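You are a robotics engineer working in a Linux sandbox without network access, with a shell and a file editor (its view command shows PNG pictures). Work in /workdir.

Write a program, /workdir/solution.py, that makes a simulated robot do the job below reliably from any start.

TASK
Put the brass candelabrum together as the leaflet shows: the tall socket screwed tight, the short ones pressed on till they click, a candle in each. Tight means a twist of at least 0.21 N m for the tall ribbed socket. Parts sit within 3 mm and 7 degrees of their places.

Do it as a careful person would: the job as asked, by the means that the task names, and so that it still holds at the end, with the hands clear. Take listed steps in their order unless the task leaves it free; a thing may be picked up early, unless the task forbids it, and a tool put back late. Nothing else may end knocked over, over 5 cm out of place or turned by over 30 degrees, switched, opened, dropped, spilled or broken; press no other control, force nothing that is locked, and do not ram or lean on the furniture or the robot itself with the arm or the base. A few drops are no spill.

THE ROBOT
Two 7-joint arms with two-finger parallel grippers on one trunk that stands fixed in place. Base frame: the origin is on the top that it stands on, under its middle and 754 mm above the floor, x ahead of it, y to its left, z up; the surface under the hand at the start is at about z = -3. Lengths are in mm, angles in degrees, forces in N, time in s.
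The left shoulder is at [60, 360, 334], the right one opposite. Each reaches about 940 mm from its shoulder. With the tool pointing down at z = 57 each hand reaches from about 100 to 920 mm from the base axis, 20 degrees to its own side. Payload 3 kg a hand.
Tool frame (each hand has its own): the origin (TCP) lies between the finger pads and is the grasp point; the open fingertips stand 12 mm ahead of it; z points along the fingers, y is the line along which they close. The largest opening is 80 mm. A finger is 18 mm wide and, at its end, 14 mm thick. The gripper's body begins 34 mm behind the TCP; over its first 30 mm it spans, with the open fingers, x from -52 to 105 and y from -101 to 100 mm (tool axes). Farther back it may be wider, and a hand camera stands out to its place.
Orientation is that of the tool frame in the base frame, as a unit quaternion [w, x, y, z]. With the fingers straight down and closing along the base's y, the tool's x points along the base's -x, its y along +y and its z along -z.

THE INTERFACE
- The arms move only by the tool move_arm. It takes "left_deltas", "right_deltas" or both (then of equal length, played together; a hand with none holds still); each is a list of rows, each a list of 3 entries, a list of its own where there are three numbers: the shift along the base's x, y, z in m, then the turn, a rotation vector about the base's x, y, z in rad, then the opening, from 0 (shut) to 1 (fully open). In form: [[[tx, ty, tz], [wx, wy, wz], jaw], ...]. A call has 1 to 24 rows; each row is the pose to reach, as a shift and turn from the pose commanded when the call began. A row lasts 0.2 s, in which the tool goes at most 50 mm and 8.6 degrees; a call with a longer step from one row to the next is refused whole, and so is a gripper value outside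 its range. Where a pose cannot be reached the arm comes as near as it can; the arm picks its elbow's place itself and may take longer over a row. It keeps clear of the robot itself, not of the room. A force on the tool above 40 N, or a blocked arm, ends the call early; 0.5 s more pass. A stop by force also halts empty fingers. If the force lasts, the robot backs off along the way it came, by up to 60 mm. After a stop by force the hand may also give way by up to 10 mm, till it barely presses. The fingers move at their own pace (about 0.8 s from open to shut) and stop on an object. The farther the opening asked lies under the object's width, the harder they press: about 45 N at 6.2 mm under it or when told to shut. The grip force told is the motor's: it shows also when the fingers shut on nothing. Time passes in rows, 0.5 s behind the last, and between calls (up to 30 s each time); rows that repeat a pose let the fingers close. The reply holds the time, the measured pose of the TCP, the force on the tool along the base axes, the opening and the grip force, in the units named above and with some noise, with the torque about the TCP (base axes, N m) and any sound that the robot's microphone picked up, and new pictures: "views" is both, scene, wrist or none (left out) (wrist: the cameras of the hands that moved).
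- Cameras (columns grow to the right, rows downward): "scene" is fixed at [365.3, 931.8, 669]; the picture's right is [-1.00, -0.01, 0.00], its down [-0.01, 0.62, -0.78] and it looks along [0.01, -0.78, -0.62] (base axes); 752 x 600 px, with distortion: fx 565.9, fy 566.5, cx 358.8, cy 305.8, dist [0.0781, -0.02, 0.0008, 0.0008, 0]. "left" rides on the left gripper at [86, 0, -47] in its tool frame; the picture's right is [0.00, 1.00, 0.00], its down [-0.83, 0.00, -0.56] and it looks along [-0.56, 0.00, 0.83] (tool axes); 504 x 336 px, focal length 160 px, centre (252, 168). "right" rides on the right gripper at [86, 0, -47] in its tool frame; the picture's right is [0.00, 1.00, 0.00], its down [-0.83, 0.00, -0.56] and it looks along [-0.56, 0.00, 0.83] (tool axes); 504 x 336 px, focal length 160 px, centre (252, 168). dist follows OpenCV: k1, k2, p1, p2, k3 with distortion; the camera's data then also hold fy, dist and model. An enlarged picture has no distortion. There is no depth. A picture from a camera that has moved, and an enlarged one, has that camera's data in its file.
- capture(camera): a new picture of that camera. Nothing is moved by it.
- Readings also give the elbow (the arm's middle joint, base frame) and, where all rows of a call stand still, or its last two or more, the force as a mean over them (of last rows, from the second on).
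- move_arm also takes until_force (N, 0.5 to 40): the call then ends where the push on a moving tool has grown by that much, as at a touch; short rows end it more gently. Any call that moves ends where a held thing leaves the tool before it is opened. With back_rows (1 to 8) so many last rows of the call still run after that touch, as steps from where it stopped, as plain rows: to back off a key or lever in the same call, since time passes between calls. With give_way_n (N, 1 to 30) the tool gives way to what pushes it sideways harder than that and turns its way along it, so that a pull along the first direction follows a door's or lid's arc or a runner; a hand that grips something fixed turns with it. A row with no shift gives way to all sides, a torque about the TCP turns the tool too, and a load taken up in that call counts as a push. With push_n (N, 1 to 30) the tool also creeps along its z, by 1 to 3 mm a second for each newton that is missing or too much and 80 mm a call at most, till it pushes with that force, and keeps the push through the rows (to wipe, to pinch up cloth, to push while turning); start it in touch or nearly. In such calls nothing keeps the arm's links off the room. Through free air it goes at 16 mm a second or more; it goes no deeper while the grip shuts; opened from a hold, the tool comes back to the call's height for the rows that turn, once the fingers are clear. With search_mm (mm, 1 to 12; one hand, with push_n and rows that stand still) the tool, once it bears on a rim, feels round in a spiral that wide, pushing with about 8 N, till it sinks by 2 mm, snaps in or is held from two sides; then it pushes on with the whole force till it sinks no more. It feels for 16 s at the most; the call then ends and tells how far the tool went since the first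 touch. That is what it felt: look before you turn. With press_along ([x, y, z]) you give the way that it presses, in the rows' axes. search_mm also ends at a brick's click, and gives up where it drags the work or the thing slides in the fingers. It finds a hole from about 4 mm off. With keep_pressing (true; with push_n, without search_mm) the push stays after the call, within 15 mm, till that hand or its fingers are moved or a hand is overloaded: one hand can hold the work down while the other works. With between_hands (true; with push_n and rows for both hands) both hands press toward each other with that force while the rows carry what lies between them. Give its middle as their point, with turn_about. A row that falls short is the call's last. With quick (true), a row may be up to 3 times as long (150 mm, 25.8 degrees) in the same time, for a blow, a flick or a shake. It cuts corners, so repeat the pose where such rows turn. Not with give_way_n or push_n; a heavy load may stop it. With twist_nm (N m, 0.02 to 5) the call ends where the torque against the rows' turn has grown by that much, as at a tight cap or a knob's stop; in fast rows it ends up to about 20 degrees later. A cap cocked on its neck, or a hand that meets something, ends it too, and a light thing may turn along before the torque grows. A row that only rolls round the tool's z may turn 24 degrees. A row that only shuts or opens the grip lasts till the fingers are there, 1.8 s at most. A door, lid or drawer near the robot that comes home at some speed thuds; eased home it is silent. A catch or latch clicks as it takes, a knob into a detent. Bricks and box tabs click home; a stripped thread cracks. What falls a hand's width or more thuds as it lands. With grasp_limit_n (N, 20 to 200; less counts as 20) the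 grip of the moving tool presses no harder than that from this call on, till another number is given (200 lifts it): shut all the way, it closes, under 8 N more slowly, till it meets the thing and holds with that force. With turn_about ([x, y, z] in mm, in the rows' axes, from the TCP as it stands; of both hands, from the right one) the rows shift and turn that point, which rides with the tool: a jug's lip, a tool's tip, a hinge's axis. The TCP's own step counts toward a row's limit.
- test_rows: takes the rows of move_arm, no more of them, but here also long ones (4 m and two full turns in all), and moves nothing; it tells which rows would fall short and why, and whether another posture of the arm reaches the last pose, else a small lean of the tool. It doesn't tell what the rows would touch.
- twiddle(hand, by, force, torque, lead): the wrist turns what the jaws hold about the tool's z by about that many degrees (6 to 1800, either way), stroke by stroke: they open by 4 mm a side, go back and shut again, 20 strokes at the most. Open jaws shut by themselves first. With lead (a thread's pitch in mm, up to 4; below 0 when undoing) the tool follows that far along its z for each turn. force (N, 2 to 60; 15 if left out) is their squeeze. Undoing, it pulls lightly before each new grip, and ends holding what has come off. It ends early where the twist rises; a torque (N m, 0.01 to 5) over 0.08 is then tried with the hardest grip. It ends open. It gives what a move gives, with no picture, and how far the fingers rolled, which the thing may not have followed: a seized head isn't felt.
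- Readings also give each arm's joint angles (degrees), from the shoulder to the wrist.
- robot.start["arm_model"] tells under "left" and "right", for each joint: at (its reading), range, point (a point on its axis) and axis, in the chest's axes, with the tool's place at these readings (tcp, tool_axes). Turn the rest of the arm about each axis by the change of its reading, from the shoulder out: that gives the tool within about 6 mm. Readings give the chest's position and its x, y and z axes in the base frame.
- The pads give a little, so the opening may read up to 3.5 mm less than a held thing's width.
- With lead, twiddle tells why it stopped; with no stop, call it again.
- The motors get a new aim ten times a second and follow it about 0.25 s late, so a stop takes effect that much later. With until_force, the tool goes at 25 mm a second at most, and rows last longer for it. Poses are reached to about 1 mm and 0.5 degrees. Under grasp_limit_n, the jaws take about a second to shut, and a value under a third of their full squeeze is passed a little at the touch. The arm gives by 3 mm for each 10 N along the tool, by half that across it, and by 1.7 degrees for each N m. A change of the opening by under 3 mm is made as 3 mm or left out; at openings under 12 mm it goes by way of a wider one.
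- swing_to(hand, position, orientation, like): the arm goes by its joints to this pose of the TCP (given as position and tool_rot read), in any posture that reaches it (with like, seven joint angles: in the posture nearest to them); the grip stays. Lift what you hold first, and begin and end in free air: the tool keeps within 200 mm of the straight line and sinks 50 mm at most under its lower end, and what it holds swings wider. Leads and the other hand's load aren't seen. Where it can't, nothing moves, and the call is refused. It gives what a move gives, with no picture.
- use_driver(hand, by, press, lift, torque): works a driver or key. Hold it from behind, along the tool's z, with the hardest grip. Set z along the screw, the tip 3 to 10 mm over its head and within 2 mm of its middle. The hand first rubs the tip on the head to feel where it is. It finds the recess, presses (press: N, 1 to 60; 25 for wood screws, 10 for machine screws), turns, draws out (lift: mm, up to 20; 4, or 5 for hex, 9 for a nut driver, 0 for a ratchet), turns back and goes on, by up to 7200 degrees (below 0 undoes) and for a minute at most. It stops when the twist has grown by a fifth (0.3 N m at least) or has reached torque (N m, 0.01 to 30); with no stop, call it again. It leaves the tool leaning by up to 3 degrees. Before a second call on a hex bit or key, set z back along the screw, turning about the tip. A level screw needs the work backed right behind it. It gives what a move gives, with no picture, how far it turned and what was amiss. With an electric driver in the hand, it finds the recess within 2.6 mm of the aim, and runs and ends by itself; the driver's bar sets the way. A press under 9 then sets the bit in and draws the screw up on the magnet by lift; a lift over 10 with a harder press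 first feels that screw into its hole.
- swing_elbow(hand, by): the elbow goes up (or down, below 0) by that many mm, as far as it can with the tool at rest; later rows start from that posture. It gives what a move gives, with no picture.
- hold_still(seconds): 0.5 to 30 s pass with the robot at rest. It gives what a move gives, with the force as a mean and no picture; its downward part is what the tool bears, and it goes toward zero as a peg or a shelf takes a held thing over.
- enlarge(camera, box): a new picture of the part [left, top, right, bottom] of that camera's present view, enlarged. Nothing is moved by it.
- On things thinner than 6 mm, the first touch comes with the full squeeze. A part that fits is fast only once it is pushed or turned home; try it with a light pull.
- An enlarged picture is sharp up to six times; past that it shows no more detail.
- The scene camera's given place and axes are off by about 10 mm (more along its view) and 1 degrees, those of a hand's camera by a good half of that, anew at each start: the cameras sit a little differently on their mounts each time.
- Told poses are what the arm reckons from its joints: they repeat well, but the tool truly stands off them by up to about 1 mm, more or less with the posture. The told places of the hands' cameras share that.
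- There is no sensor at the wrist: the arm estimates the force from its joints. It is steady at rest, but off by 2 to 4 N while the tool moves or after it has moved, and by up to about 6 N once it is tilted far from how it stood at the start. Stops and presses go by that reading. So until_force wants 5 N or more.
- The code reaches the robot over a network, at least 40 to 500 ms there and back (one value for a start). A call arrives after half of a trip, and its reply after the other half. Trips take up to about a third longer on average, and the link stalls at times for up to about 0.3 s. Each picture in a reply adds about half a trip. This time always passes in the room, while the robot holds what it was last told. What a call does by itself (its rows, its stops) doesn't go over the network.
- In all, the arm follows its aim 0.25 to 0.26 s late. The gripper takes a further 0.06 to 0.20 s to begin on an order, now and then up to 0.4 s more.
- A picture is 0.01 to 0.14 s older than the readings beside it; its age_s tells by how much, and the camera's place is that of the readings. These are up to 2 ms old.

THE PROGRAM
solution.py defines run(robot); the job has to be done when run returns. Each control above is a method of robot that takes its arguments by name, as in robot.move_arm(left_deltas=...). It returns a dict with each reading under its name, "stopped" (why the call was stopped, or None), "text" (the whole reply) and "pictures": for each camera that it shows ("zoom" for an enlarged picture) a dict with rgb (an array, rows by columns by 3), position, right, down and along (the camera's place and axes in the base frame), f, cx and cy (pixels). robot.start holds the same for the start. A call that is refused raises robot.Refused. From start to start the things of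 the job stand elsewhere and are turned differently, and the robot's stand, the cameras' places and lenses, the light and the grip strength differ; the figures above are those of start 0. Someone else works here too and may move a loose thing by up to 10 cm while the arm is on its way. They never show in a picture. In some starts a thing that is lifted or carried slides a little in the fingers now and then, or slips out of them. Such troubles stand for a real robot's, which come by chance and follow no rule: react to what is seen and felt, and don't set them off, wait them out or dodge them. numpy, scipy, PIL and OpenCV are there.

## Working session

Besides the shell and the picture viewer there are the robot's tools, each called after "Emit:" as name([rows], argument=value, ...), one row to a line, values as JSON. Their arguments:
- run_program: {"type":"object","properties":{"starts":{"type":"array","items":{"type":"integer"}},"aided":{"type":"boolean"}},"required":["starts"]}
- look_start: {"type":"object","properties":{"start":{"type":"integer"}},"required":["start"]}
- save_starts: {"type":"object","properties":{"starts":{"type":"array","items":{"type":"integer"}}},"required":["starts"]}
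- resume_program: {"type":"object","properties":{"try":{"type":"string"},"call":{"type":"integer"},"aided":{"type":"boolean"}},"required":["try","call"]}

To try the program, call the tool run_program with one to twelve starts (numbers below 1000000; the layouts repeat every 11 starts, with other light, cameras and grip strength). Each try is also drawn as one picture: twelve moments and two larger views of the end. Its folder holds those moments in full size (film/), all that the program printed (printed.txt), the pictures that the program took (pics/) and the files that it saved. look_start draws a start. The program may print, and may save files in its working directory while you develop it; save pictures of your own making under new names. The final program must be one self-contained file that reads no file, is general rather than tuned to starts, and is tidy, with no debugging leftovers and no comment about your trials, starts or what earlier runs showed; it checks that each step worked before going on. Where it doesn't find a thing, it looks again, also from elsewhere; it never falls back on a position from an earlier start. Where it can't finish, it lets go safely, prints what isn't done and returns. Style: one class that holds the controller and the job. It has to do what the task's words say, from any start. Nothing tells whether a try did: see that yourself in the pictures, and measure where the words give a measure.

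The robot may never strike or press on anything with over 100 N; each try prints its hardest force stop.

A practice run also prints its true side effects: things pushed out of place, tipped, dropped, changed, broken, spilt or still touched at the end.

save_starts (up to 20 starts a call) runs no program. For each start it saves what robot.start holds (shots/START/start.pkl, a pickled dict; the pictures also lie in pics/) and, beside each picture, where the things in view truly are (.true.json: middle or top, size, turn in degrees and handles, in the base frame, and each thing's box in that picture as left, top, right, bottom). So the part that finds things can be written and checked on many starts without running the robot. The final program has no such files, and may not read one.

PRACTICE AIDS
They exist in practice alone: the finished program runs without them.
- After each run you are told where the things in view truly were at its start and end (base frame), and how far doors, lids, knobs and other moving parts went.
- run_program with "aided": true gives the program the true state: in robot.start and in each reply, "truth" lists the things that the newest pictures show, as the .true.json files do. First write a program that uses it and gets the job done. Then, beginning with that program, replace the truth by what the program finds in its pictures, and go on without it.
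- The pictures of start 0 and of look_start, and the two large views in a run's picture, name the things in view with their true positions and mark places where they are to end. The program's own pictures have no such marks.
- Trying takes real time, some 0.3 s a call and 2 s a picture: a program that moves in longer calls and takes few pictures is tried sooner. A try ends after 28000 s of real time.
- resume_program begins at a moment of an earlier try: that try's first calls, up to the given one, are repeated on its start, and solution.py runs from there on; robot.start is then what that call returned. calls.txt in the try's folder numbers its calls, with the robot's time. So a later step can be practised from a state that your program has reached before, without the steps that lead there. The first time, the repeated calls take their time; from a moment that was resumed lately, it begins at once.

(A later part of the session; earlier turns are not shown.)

View /workdir/v/a.png

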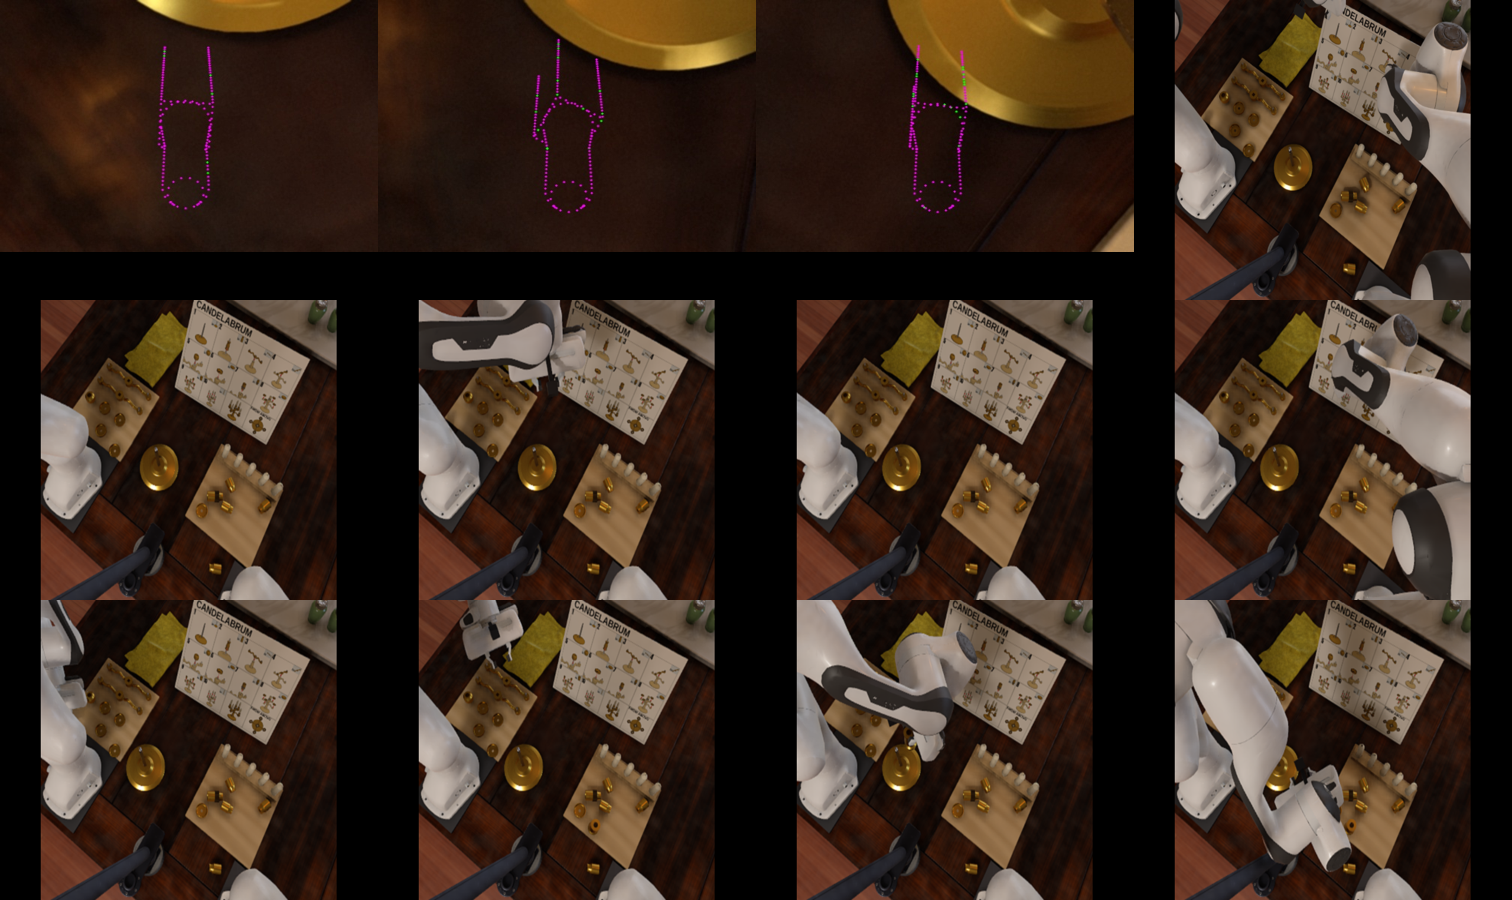

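```bash
cd /workdir && ls && wc -l src/*.py && cat src/a_head.py src/b_shapes.py src/c_vision.py
```

```text
build.py
dev
mont.py
pics
runs
shots
solution.py
src
start0
v
   93 src/a_head.py
  177 src/b_shapes.py
  207 src/c_vision.py
   86 src/d_arms.py
   62 src/e_job.py
  202 src/f_control.py
   43 src/g_seeing.py
   52 src/h_survey.py
   91 src/i_search.py
  228 src/j_hands.py
  273 src/k_job.py
 1514 total
"""Puts the brass candelabrum together with two arms and their hand cameras.

Lengths are in mm, angles in degrees, forces in N; poses are 4 x 4 matrices in the base frame.
"""
from contextlib import suppress
from functools import lru_cache
from itertools import product
from types import SimpleNamespace as Record

import cv2
import numpy as np
from scipy import ndimage
from scipy.spatial.transform import Rotation

cv2.setNumThreads(1)

# ---------------------------------------------------------------------------------- geometry

X, Y, Z = np.eye(3)


def unit(v):
    return v / np.maximum(np.linalg.norm(v, axis=-1, keepdims=True), 1e-9)


def frame(place=(0, 0, 0), axes=np.eye(3)):
    pose = np.eye(4)
    pose[:3, :3], pose[:3, 3] = axes, place
    return pose


def turn(axis, angle):
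    return frame(axes=Rotation.from_rotvec(np.radians(angle) * axis).as_matrix())


def inverse(pose):
    return np.linalg.inv(pose)


def carry(pose, points):
    return points @ pose[:3, :3].T + pose[:3, 3]


def pointing(place, yaw, tilt):
    """A tool pose with the fingers down, turned by yaw and tilted so that its camera rises."""
    return frame(place) @ turn(Z, yaw) @ turn(Y, 180 + tilt)


def shifted(pose, by):
    return frame(by) @ pose


def nudged(pose, twist):
    """The pose after a shift and a turn (rotation vector) about its own origin, in base axes."""
    return frame(pose[:3, 3] + twist[:3], Rotation.from_rotvec(twist[3:]).as_matrix() @ pose[:3, :3])


def twist_between(a, b):
    rotation = Rotation.from_matrix(b[..., :3, :3] @ np.swapaxes(a[..., :3, :3], -1, -2))
    return np.concatenate([b[..., :3, 3] - a[..., :3, 3], rotation.as_rotvec()], -1)


def apart(a, b):
    return np.linalg.norm(a[:3, 3] - b[:3, 3])


def line(a, b, step, angle=4):
    """Poses from a (left out) straight to b, in steps no longer and turns no wider than given."""
    twist = twist_between(a, b)
    count = int(max(np.linalg.norm(twist[:3]) / step, np.degrees(np.linalg.norm(twist[3:])) / angle)) + 1
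    return [nudged(a, twist * (i + 1) / count) for i in range(count)]


def angle_between(a, b):
    return np.degrees(np.arccos(np.clip(np.sum(unit(a) * unit(b), -1), -1, 1)))


def heading(v):
    return np.degrees(np.arctan2(v[1], v[0]))


def spaced(a, b, step):
    """Points from a to b, each in the middle of a piece at most step long."""
    count = max(1, int(np.ceil(np.linalg.norm(np.subtract(b, a)) / step)))
    return a + np.outer((np.arange(count) + 0.5) / count, np.subtract(b, a))


def lattice(reach, step):
    """Offsets in steps that fill a box reaching so far either way along x, y and z."""
    ranges = (np.arange(-int(r / step), int(r / step) + 1) * float(step) for r in reach)
    return np.stack(np.meshgrid(*ranges, indexing="ij"), -1).reshape(-1, 3)


# ------------------------------------------------------------------------------------ shapes
# A thing's own frame stands in the middle of its underside, with z up.


def box(low, high, pose=np.eye(4)):
    low, high = np.array(low, float), np.array(high, float)
    return pose @ frame((low + high) / 2), np.abs(high - low) / 2


def shape(*profiles, at=None, boxes=(), rods=(), lines=()):
    """Turned bodies (radius, height pairs, standing at x = at), boxes, round rods and drawn lines."""
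    lathes = [(x * X, tuple(profile)) for x, profile in zip(at or [0] * len(profiles), profiles)]
    extremes = [o + (s * r, s * r, z) for o, profile in lathes for r, z in profile for s in (-1, 1)]
    extremes += [carry(pose, half * s) for pose, half in boxes for s in product((-1, 1), repeat=3)]
    extremes += [end + s * radius for *ends, radius in rods for end in ends for s in (-1, 1)]
    extremes += [end for ends in lines for end in ends]
    low, high = np.min(extremes, 0), np.max(extremes, 0)
    return Record(lathes=lathes, boxes=boxes, rods=rods, lines=np.array(lines), middle=(low + high) / 2,
                  half=(high - low) / 2, height=high[2], radius=high[1])


TUBE = np.array([(16, 0, 8), (27, 0, 8.5), (41, 0, 21), (48, 0, 23.3), (55, 0, 21), (70, 0, 9), (88, 0, 9)])
SQUARE_HOLE = np.array([(5.3, 5.3, 16), (-5.3, 5.3, 16), (-5.3, -5.3, 16), (5.3, -5.3, 16)])
BOSS = [(0, 2), (11.9, 2), (11.9, 16), (3.9, 16), (3.9, 27), (2.85, 29.5), (0, 29.5)]
NECK = [(0, 13), (4.25, 13), (4.25, 0), (12, 0), (12, 8), (15, 14)]
CANDLE = [(0, 0), (10.35, 0), (10.35, 88), (3, 100), (0, 100)]
RACK_HOLES = (-104, -52, 0, 52, 104)
RACK = box((-130, -20, 20), (130, 20, 23))
SHAPES = {
    "foot": shape([(0, 0), (74.6, 0), (74.6, 9.7), (63, 14), (31, 20), (21.8, 30), (0, 30)],
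                  [(0, 149), (4.9, 149), (3.9, 158), (3.9, 173.3), (3, 175), (0, 175)],
                  boxes=[box((-5, -5, 30), (5, 5, 150))]),
    "column": shape([(7.6, 0), (18.8, 0), (18.8, 5), (12.8, 9), (17.4, 23), (17.4, 35), (10.9, 60.5), (16, 65),
                     (16, 70), (7.6, 70), (7.6, 0)]),
    "arm": shape([(5.3, 0), (16, 0), (16, 16), (5.3, 16)], BOSS, BOSS, at=(0, -100, 100),
                 rods=[(a * (s, 1, 1), b * (s, 1, 1), 4.5) for a, b in zip(TUBE, TUBE[1:]) for s in (-1, 1)],
                 lines=list(zip(SQUARE_HOLE, np.roll(SQUARE_HOLE, 1, 0)))),
    "ball": shape([(7.6, 0), (13, 0), (18.4, 7.4), (18.4, 22.6), (13, 30), (7.6, 30), (7.6, 0)]),
    "pan": shape([(4.45, 0), (22, 0), (22, 9), (20, 9), (20, 3), (4.45, 3), (4.45, 0)]),
    "tall socket": shape(NECK + [(16.6, 14), (16.6, 30), (15, 30), (15, 56), (12.1, 56), (11, 52), (11, 32), (0, 32)]),
    "short socket": shape(NECK + [(15, 40), (12.1, 40), (11, 36), (11, 16), (0, 16)]),
    "candle": shape(CANDLE),
    "tray": shape(boxes=[box((-134.6, -134.6, 0), (134.6, 134.6, 10))]),
    "rack": shape(boxes=[RACK, box((-130, -20, 0), (-120, 20, 20)), box((120, -20, 0), (130, 20, 20))]),
    "full rack": shape(*[CANDLE] * 5, at=RACK_HOLES, boxes=[RACK]),
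    "leaflet": shape(boxes=[box((0, -210, 0), (2, 210, 297), turn(Y, 31))]),
    "leaflet room": shape(boxes=[box((-4, -215, 0), (150, 215, 312), turn(Y, 28.5))]),
    "table": shape(boxes=[box((-500, -1200, -60), (1300, 1200, 0))]),
    "clutter": shape(boxes=[box((-600, -300, 0), (600, 300, 310))]),
    "arm base": shape([(0, 0), (78, 0), (78, 45), (64, 140), (64, 334), (0, 334)],
                      boxes=[box((-155, -97, 0), (15, 97, 25)), box((-155, -82, 0), (0, 82, 60))]),
    "arm guard": shape([(0, 0), (96, 0), (96, 334), (0, 334)]),
    "post": shape([(0, 0), (57, 0), (57, 50), (46, 85), (0, 85)], boxes=[box((-135, -34, 78), (77, 34, 111))],
                  rods=[(107 * Z, 900 * Z - 200 * X, 25)]),
    "finger": shape(boxes=[box((-9.5, 0, -5.5), (9.5, 15, 12)), box((-10.5, 11, -36), (10.5, 27, -20)),
                           box((-10, 3, -32), (10, 12, -7), turn(X, 30)), box((-16, -45, -90), (16, 100, -33))]),
    "finger edges": shape(lines=[((8.8, 0.5, -5.5), (8.8, 8.5, -5.5)), ((-8.8, 0.5, -5.4), (-8.8, 7.5, -5.4)),
                                 ((8.8, 9.1, -5.5), (8.8, 9.4, 7.5)), ((8.7, 14.2, -5.5), (8.7, 14.2, 7.5)),
                                 ((8, 8.1, -5.5), (-8.8, 8.1, -5.5)), ((8.7, 15.6, -5.6), (9.3, 25.4, -22)),
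                                 ((8.7, 8.3, -5.7), (9.3, 17.5, -22.2))]),
}


@lru_cache(None)
def distance_table(profile):
    """Signed distances to a profile, in cells of 0.25 mm that reach 40 mm beyond it."""
    points = np.array(profile, float)
    solid = np.zeros((int(points[:, 1].max() + 80) * 4, int(points[:, 0].max() + 40) * 4), np.uint8)
    cv2.fillPoly(solid, [np.round((points + (0, 40)) * 4).astype(np.int32)], 1)
    outside, inside = (cv2.distanceTransform(m, cv2.DIST_L2, cv2.DIST_MASK_PRECISE) for m in (1 - solid, solid))
    return (outside - np.maximum(inside - 1, 0)) / 4


def rod_distance(points, a, b):
    along = np.clip((points - a) @ (b - a) / max((b - a) @ (b - a), 1e-9), 0, 1)
    return np.linalg.norm(points - a - along[..., None] * (b - a), axis=-1)


def distance(form, points):
    """Signed distance from points (in its own frame) to a shape."""
    nearest = np.full(points.shape[:-1], np.inf)
    for origin, profile in form.lathes:
        table, p = distance_table(profile), points - origin
        out, up = np.hypot(p[..., 0], p[..., 1]) * 4, (p[..., 2] + 40) * 4
        column, row = np.minimum(out, table.shape[1] - 1), np.clip(up, 0, table.shape[0] - 1)
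        beyond = np.hypot(out - column, up - row) / 5
        nearest = np.minimum(nearest, table[(row + 0.5).astype(int), (column + 0.5).astype(int)] + beyond)
    for pose, half in form.boxes:
        out = np.abs((points - pose[:3, 3]) @ pose[:3, :3]) - half
        nearest = np.minimum(nearest, np.linalg.norm(np.maximum(out, 0), axis=-1) + np.minimum(out.max(-1), 0))
    for a, b, radius in form.rods:
        nearest = np.minimum(nearest, rod_distance(points, a, b) - radius)
    return nearest


def lathe_edges(profile, eye, step):
    """Rims and outlines that a turned body may show to an eye, as runs of (points, tangents)."""
    corners = np.array(profile, float)
    along = unit(np.diff(corners, axis=0))
    normals = along[:, ::-1] * (1, -1)
    away, bearing = max(np.hypot(eye[0], eye[1]), 1e-6), np.arctan2(eye[1], eye[0])
    for i, ((r, z), normal) in enumerate(zip(corners, normals)):
        if i or profile[0] == profile[-1]:
            angles = np.linspace(-np.pi, np.pi, max(10, int(2 * np.pi * r / step)), endpoint=False)
            before, after = (n[0] * (away * np.cos(angles) - r) + n[1] * (eye[2] - z) > 0
                             for n in (normals[i - 1], normal))
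            sharp, convex = normals[i - 1] @ normal < 0.77, along[i - 1] @ normal > 0
            if convex:
                angles = angles[before | after if sharp else before ^ after] + bearing
                c, s = np.cos(angles), np.sin(angles)
                yield np.c_[r * c, r * s, z + 0 * c], np.c_[-s, c, 0 * c]
        if normal[0] > 0.05:
            cosine = (r - normal[1] * (eye[2] - z) / normal[0]) / away
            for side in (-1, 1) if abs(cosine) < 1 else ():
                angle = bearing + side * np.arccos(cosine)
                plane = np.array([(np.cos(angle), np.sin(angle), 0), Z])
                yield straight_edge(corners[i] @ plane, corners[i + 1] @ plane, step)


def straight_edge(a, b, step):
    points = spaced(a, b, step)
    return points, np.tile(unit(np.subtract(b, a)), (len(points), 1))


def edges(form, eye, step):
    """Points and tangents of all edges of a shape for an eye, hidden or not, in the shape's frame."""
    runs = [(p + origin, t) for origin, profile in form.lathes for p, t in lathe_edges(profile, eye - origin, step)]
    runs += [straight_edge(a, b, step) for a, b in form.lines]
    for a, b, radius in form.rods:
        aside = radius * unit(np.cross(b - a, eye - a))
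        runs += [straight_edge(a + s * aside, b + s * aside, step) for s in (-1, 1)]
    for (pose, half), axis, signs in product(form.boxes, range(3), product((-1, 1), repeat=2)):
        ends = [carry(pose, half * np.roll((s, *signs), axis)) for s in (-1, 1)]
        if np.max((eye - ends[0]) @ pose[:3, :3] * np.roll((0, *signs), axis)) > 0:
            runs.append(straight_edge(*ends, step))
    return tuple(np.concatenate(part) for part in zip(*runs))


def thing(kind, pose):
    return Record(key=object(), kind=kind, form=SHAPES[kind], pose=pose)


def middle(item):
    return carry(item.pose, item.form.middle)


def room(points, things, enough=100.0):
    """Distance from each point to the nearest of the things, or enough where it is more."""
    flat = points.reshape(-1, 3)
    limit = np.broadcast_to(enough, points.shape[:-1]).ravel()
    nearest = limit.astype(float)
    for item in things:
        centre, extent = middle(item), np.abs(item.pose[:3, :3]) @ item.form.half
        near = np.flatnonzero(np.abs(flat[:, 1] - centre[1]) < extent[1] + limit)
        near = near[(np.abs(flat[near] - centre) - extent).max(1) < limit[near]]
        if len(near):
            nearest[near] = np.minimum(nearest[near], distance(item.form, carry(inverse(item.pose), flat[near])))
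    return nearest.reshape(points.shape[:-1])


def hidden(points, eye, things):
    """Which of the points have one of the things between them and the eye."""
    covered = np.zeros(len(points), bool)
    rays, lengths = unit(eye - points), np.linalg.norm(eye - points, axis=1)
    for item in things:
        start = (points - item.pose[:3, 3]) @ item.pose[:3, :3]
        way = rays @ item.pose[:3, :3] + 1e-9
        low, high = ((item.form.middle + s * item.form.half - start) / way for s in (-1, 1))
        near = np.maximum(np.minimum(low, high).max(1), 1.0)
        far = np.minimum(np.maximum(low, high).min(1), lengths)
        test = np.flatnonzero((far > near) & ~covered)
        if len(test):
            steps = np.linspace(near[test], far[test], 28, axis=1)
            covered[test] = distance(item.form, start[test, None] + steps[..., None] * way[test, None]).min(1) < -0.3
    return covered


# ------------------------------------------------------------------------------------ vision
# A view is a picture with its camera's pose, its lens and the hand that stands in its way.

OPPONENT = np.array([(0.35, 0, 1), (0.45, 0.8, -1), (0.2, -0.8, 0)], np.float32)
SAMPLES = np.linspace(-1, 1, 33)
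NARROWING = np.linspace(0.3, 0, 7)


def project(view, points):
    """Column and row of each point, and whether it falls into the picture."""
    local = (points - view.pose[:3, 3]) @ view.pose[:3, :3]
    scale = view.f / np.maximum(local[..., 2], 1.0)
    u, v = view.cx - 0.5 + local[..., 0] * scale, view.cy - 0.5 + local[..., 1] * scale
    rows, columns = view.rgb.shape[:2]
    return u, v, (local[..., 2] > 20) & (u > 1) & (u < columns - 2) & (v > 1) & (v < rows - 2)


def colours(view, points):
    u, v, _ = project(view, points)
    maps = (m.reshape(len(m), -1).astype(np.float32) for m in (u, v))
    found = cv2.remap(view.rgb, *maps, cv2.INTER_LINEAR, borderMode=cv2.BORDER_REPLICATE)
    return found.reshape(points.shape).astype(np.float32)


def visible_edges(item, view, others, step, within=None):
    """Points, tangents and normals of the edges that a view shows of a thing, within (centre, radius)."""
    eye = view.pose[:3, 3]
    points, tangents = edges(item.form, carry(inverse(item.pose), eye), step)
    points, tangents = carry(item.pose, points), tangents @ item.pose[:3, :3].T
    keep = project(view, points)[2]
    if within is not None:
        keep &= np.linalg.norm(points - within[0], axis=1) < within[1]
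    keep[keep] = ~hidden(points[keep], eye, [item] + [o for o in list(others) + view.blinds if o is not item])
    return points[keep], tangents[keep], unit(np.cross(points[keep] - eye, tangents[keep]))


def edge_field(view, shrink):
    """The steps in a shrunk picture as complex numbers: their strength and twice their direction."""
    if shrink not in view.fields:
        small = cv2.resize(view.rgb, None, fx=1 / shrink, fy=1 / shrink, interpolation=cv2.INTER_AREA) @ OPPONENT
        squared = ((cv2.Scharr(small, -1, 1, 0) + 1j * cv2.Scharr(small, -1, 0, 1)) ** 2).sum(2) / 256
        faint = (0.06 * (small[..., 0] + 15)) ** 2 + 9 * np.percentile(np.abs(squared), 20)
        view.fields[shrink] = np.pad(squared / (np.abs(squared) + faint), (0, 1)).astype(np.complex64)
    return view.fields[shrink]


def match(group, views, others, offsets, grain):
    """For each offset of a group of things, how well its edges run along steps about grain mm wide."""
    total, count = np.zeros(len(offsets)), 10
    for item, view in product(group, views):
        step = max(2 * grain, np.linalg.norm(item.form.half) / 20)
        points, _, normals = visible_edges(item, view, others, step)
        if len(points):
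            shrink = max(1, round(grain * view.f / np.mean((points - view.pose[:3, 3]) @ view.pose[:3, 2])))
            across = np.exp(-2j * np.arctan2(normals @ view.pose[:3, 1], normals @ view.pose[:3, 0]))
            for some in np.array_split(np.arange(len(offsets)), 1 + len(offsets) * len(points) // 100000):
                u, v, inside = project(view, points + offsets[some, None])
                rows, columns = ((w * inside / shrink).astype(int) for w in (v + 0.5, u + 0.5))
                total[some] += (edge_field(view, shrink)[rows, columns] * inside @ across).real
            count += len(points)
    return total / count


def best_matches(guesses, views, others, offsets, grain):
    """The guessed things, each at its best offset, from the best match down."""
    for item in guesses:
        scores = match([item], views, others, offsets, grain)
        item.pose, item.score = shifted(item.pose, offsets[scores.argmax()]), scores.max()
    return sorted(guesses, key=lambda item: -item.score)


def scan_edges(item, view, others, reach, within=None):
    """Looks across each visible edge of a thing for steps in the picture, up to reach mm either way.

    Gives the edge points, their normals and pixel sizes, and the offsets and strengths of the steps.
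    """
    eye = view.pose[:3, 3]
    focus, size = within or (middle(item), np.linalg.norm(item.form.half))
    step = max(3.5 * np.linalg.norm(focus - eye) / view.f, min(size / 22, 2.5))
    points, tangents, normals = visible_edges(item, view, others, step, within)
    if len(points) < 6:
        return None
    pixel = (points - eye) @ view.pose[:3, 2] / view.f
    offsets = np.maximum(1.15 * reach, 9 * pixel)[:, None] * SAMPLES
    across = points[:, None] + offsets[..., None] * normals[:, None]
    slide = (1.5 * pixel[:, None] * tangents)[:, None]
    shades = sum(colours(view, across + k * slide) for k in (-1, 0, 1)) @ OPPONENT / 3
    change = np.linalg.norm(shades[:, 4:] + shades[:, 3:-1] - shades[:, 1:-3] - shades[:, :-4], axis=2) / 2
    faint = np.hypot(0.04 * (shades[..., 0].mean(1, keepdims=True) + 15), 3 * np.percentile(change, 20))
    left, here, right = change[:, :-2], change[:, 1:-1], change[:, 2:]
    strength = np.where((here >= left) & (here > right), here ** 3 / (here ** 3 + faint ** 3), 0)
    fraction = np.clip((right - left) / np.maximum(2 * (2 * here - left - right), 1e-6), -0.5, 0.5)
    places = offsets[:, 3:-3] + fraction * (offsets[:, 1:2] - offsets[:, :1])
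    best = np.argsort(-strength, axis=1)[:, :4]
    return Record(points=points, normals=normals, pixel=pixel, places=np.take_along_axis(places, best, 1),
                  strength=np.take_along_axis(strength, best, 1))


def joined(scans):
    return Record(**{key: np.concatenate([vars(scan)[key] for scan in scans]) for key in vars(scans[0])})


def slopes(scan, origin):
    """How far each edge point moves along its normal for a twist about origin."""
    return np.c_[scan.normals, np.cross(scan.points - origin, scan.normals)]


def support(scan, moved=0.0, width=None):
    """For each edge point, how well a step in the picture bears it out (0 to 1)."""
    width = np.hypot(0.8 * scan.pixel, 0.25)[:, None] if width is None else width
    miss = (scan.places - np.asarray(moved)[..., None]) / width
    return (scan.strength * np.exp(-miss ** 2 / 2)).max(-1)


def settle(scan, jacobian, spread, change, drift, widths):
    """The change of the unknowns that lays the edges on the steps; drift + change is held within spread."""
    for width in widths:
        blur = np.hypot(np.hypot(0.7 * scan.pixel, 0.15), width)[:, None]
        miss = scan.places - (jacobian @ change)[:, None]
        weights = scan.strength * np.exp(-(miss / blur) ** 2 / 2)
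        weights /= (weights.sum(1, keepdims=True) + 0.15) * 4 * blur ** 2
        scaled = jacobian * spread
        normal = (scaled.T * weights.sum(1)) @ scaled + np.eye(len(spread))
        change = spread * np.linalg.solve(normal, scaled.T @ (weights * scan.places).sum(1) - drift / spread)
    return change


def fit(group, views, others=(), reach=(3.0, 1.0), shift=(5, 5, 5), tilt=(0, 0, 0), within=None):
    """Moves a group of things as one, so that its edges lie on those in the views.

    shift (mm) and tilt (degrees) are how far off it may be along and about the base axes.
    Returns the share of its edges that the pictures bear out.
    """
    spread = np.maximum(np.r_[shift, np.radians(tilt)], 1e-6)
    drift, score = np.zeros(6), 0.0
    for far in reach:
        scans = [scan_edges(item, view, list(others) + list(group), far, within) for item in group for view in views]
        scans = [scan for scan in scans if scan]
        if not scans:
            return 0.0
        scan, origin = joined(scans), middle(group[0]) if within is None else within[0]
        jacobian, change = slopes(scan, origin), np.zeros(6)
        if far == reach[0] and len(reach) > 1:
            grid = lattice(np.minimum(0.75 * far, 2 * spread[:3]), far / 4)
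            some = Record(**{key: value[::1 + len(jacobian) // 250] for key, value in vars(scan).items()})
            change[:3] = grid[np.argmax(support(some, grid @ some.normals.T, far / 6).mean(1)
                                        - 0.01 * np.sum((grid / spread[:3]) ** 2, axis=1))]
        change = settle(scan, jacobian, spread, change, drift, far * NARROWING)
        motion = nudged(frame(origin), change) @ frame(-origin)
        for item in group:
            item.pose = motion @ item.pose
        drift += change
        score = support(scan, jacobian @ change).mean()
    return score


def align(wide, near, things, reach):
    """Adjusts the cameras' mounts, the wide views and the standing things till all edges lie on the pictures'.

    near holds one view for each hand, which shows the edges of its fingers.
    """
    names = [view.arm.name for view in near]
    spread = [(4, 4, 4, 1, 1, 1)] * len(near) + [(0.3, 0.3, 0.3, 0.06, 0.06, 0.06)] * len(wide)
    spread = np.ravel(np.array(spread + [(8, 8, 5, 0.1, 0.1, 3)] * len(things)) * np.repeat((1, np.pi / 180), 3))
    drift = np.zeros_like(spread)
    for far in reach:
        scans, rows = [], []
        for v, view in enumerate(near + wide):
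            for t, item in enumerate(view.marks if v < len(near) else things, len(near + wide)):
                scan = scan_edges(item, view, things, far / 4 if v < len(near) else far)
                if scan:
                    row = np.zeros((len(scan.points), len(spread) // 6, 6))
                    camera = -(slopes(scan, view.pose[:3, 3]).reshape(-1, 2, 3) @ view.pose[:3, :3]).reshape(-1, 6)
                    row[:, names.index(view.arm.name)] = camera
                    if v >= len(near):
                        row[:, v], row[:, t] = camera, slopes(scan, item.pose[:3, 3])
                    scans.append(scan)
                    rows.append(row.reshape(len(row), -1))
        change = settle(joined(scans), np.vstack(rows), spread, 0 * drift, drift, far * NARROWING)
        drift += change
        twists = change.reshape(-1, 6)
        for view, twist in zip(near, twists):
            view.arm.mount = view.arm.mount @ nudged(np.eye(4), twist)
            view.pose = view.told @ view.arm.mount
        for view, twist in zip(wide, twists[len(near):]):
            view.pose = view.pose @ nudged(np.eye(4), twist + twists[names.index(view.arm.name)])
        for item, twist in zip(things, twists[len(near + wide):]):
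            item.pose = nudged(item.pose, twist)


def blobs(views, grid, screens, white):
    """Places on a grid (3 mm cells) where the views agree on a small brass or white patch, the plainest first."""
    total, count = np.zeros((2, *grid.shape[:2]))
    for view in views:
        seen = project(view, grid)[2]
        seen[seen] = ~hidden(grid[seen], view.pose[:3, 3], screens + view.blinds)
        red, green, blue = np.moveaxis(colours(view, grid), 2, 0)
        brass = (green - blue) / (green + blue + 25) - np.maximum((red - green) / (red + green + 10) - 0.25, 0)
        total += seen * (1.5 * blue / (blue + 120) if white else brass)
        count += seen
    tint = ndimage.gaussian_filter(total / np.maximum(count, 1), 2.5)
    tint /= np.maximum(ndimage.gaussian_filter(np.minimum(count, 1), 2.5), 0.7)
    tint -= ndimage.grey_opening(tint, 21)
    peaks = np.argwhere((tint == ndimage.maximum_filter(tint, 7)) & (tint > 0.04))
    return sorted(((tint[i, j], grid[i, j]) for i, j in peaks), key=lambda peak: -peak[0])
```

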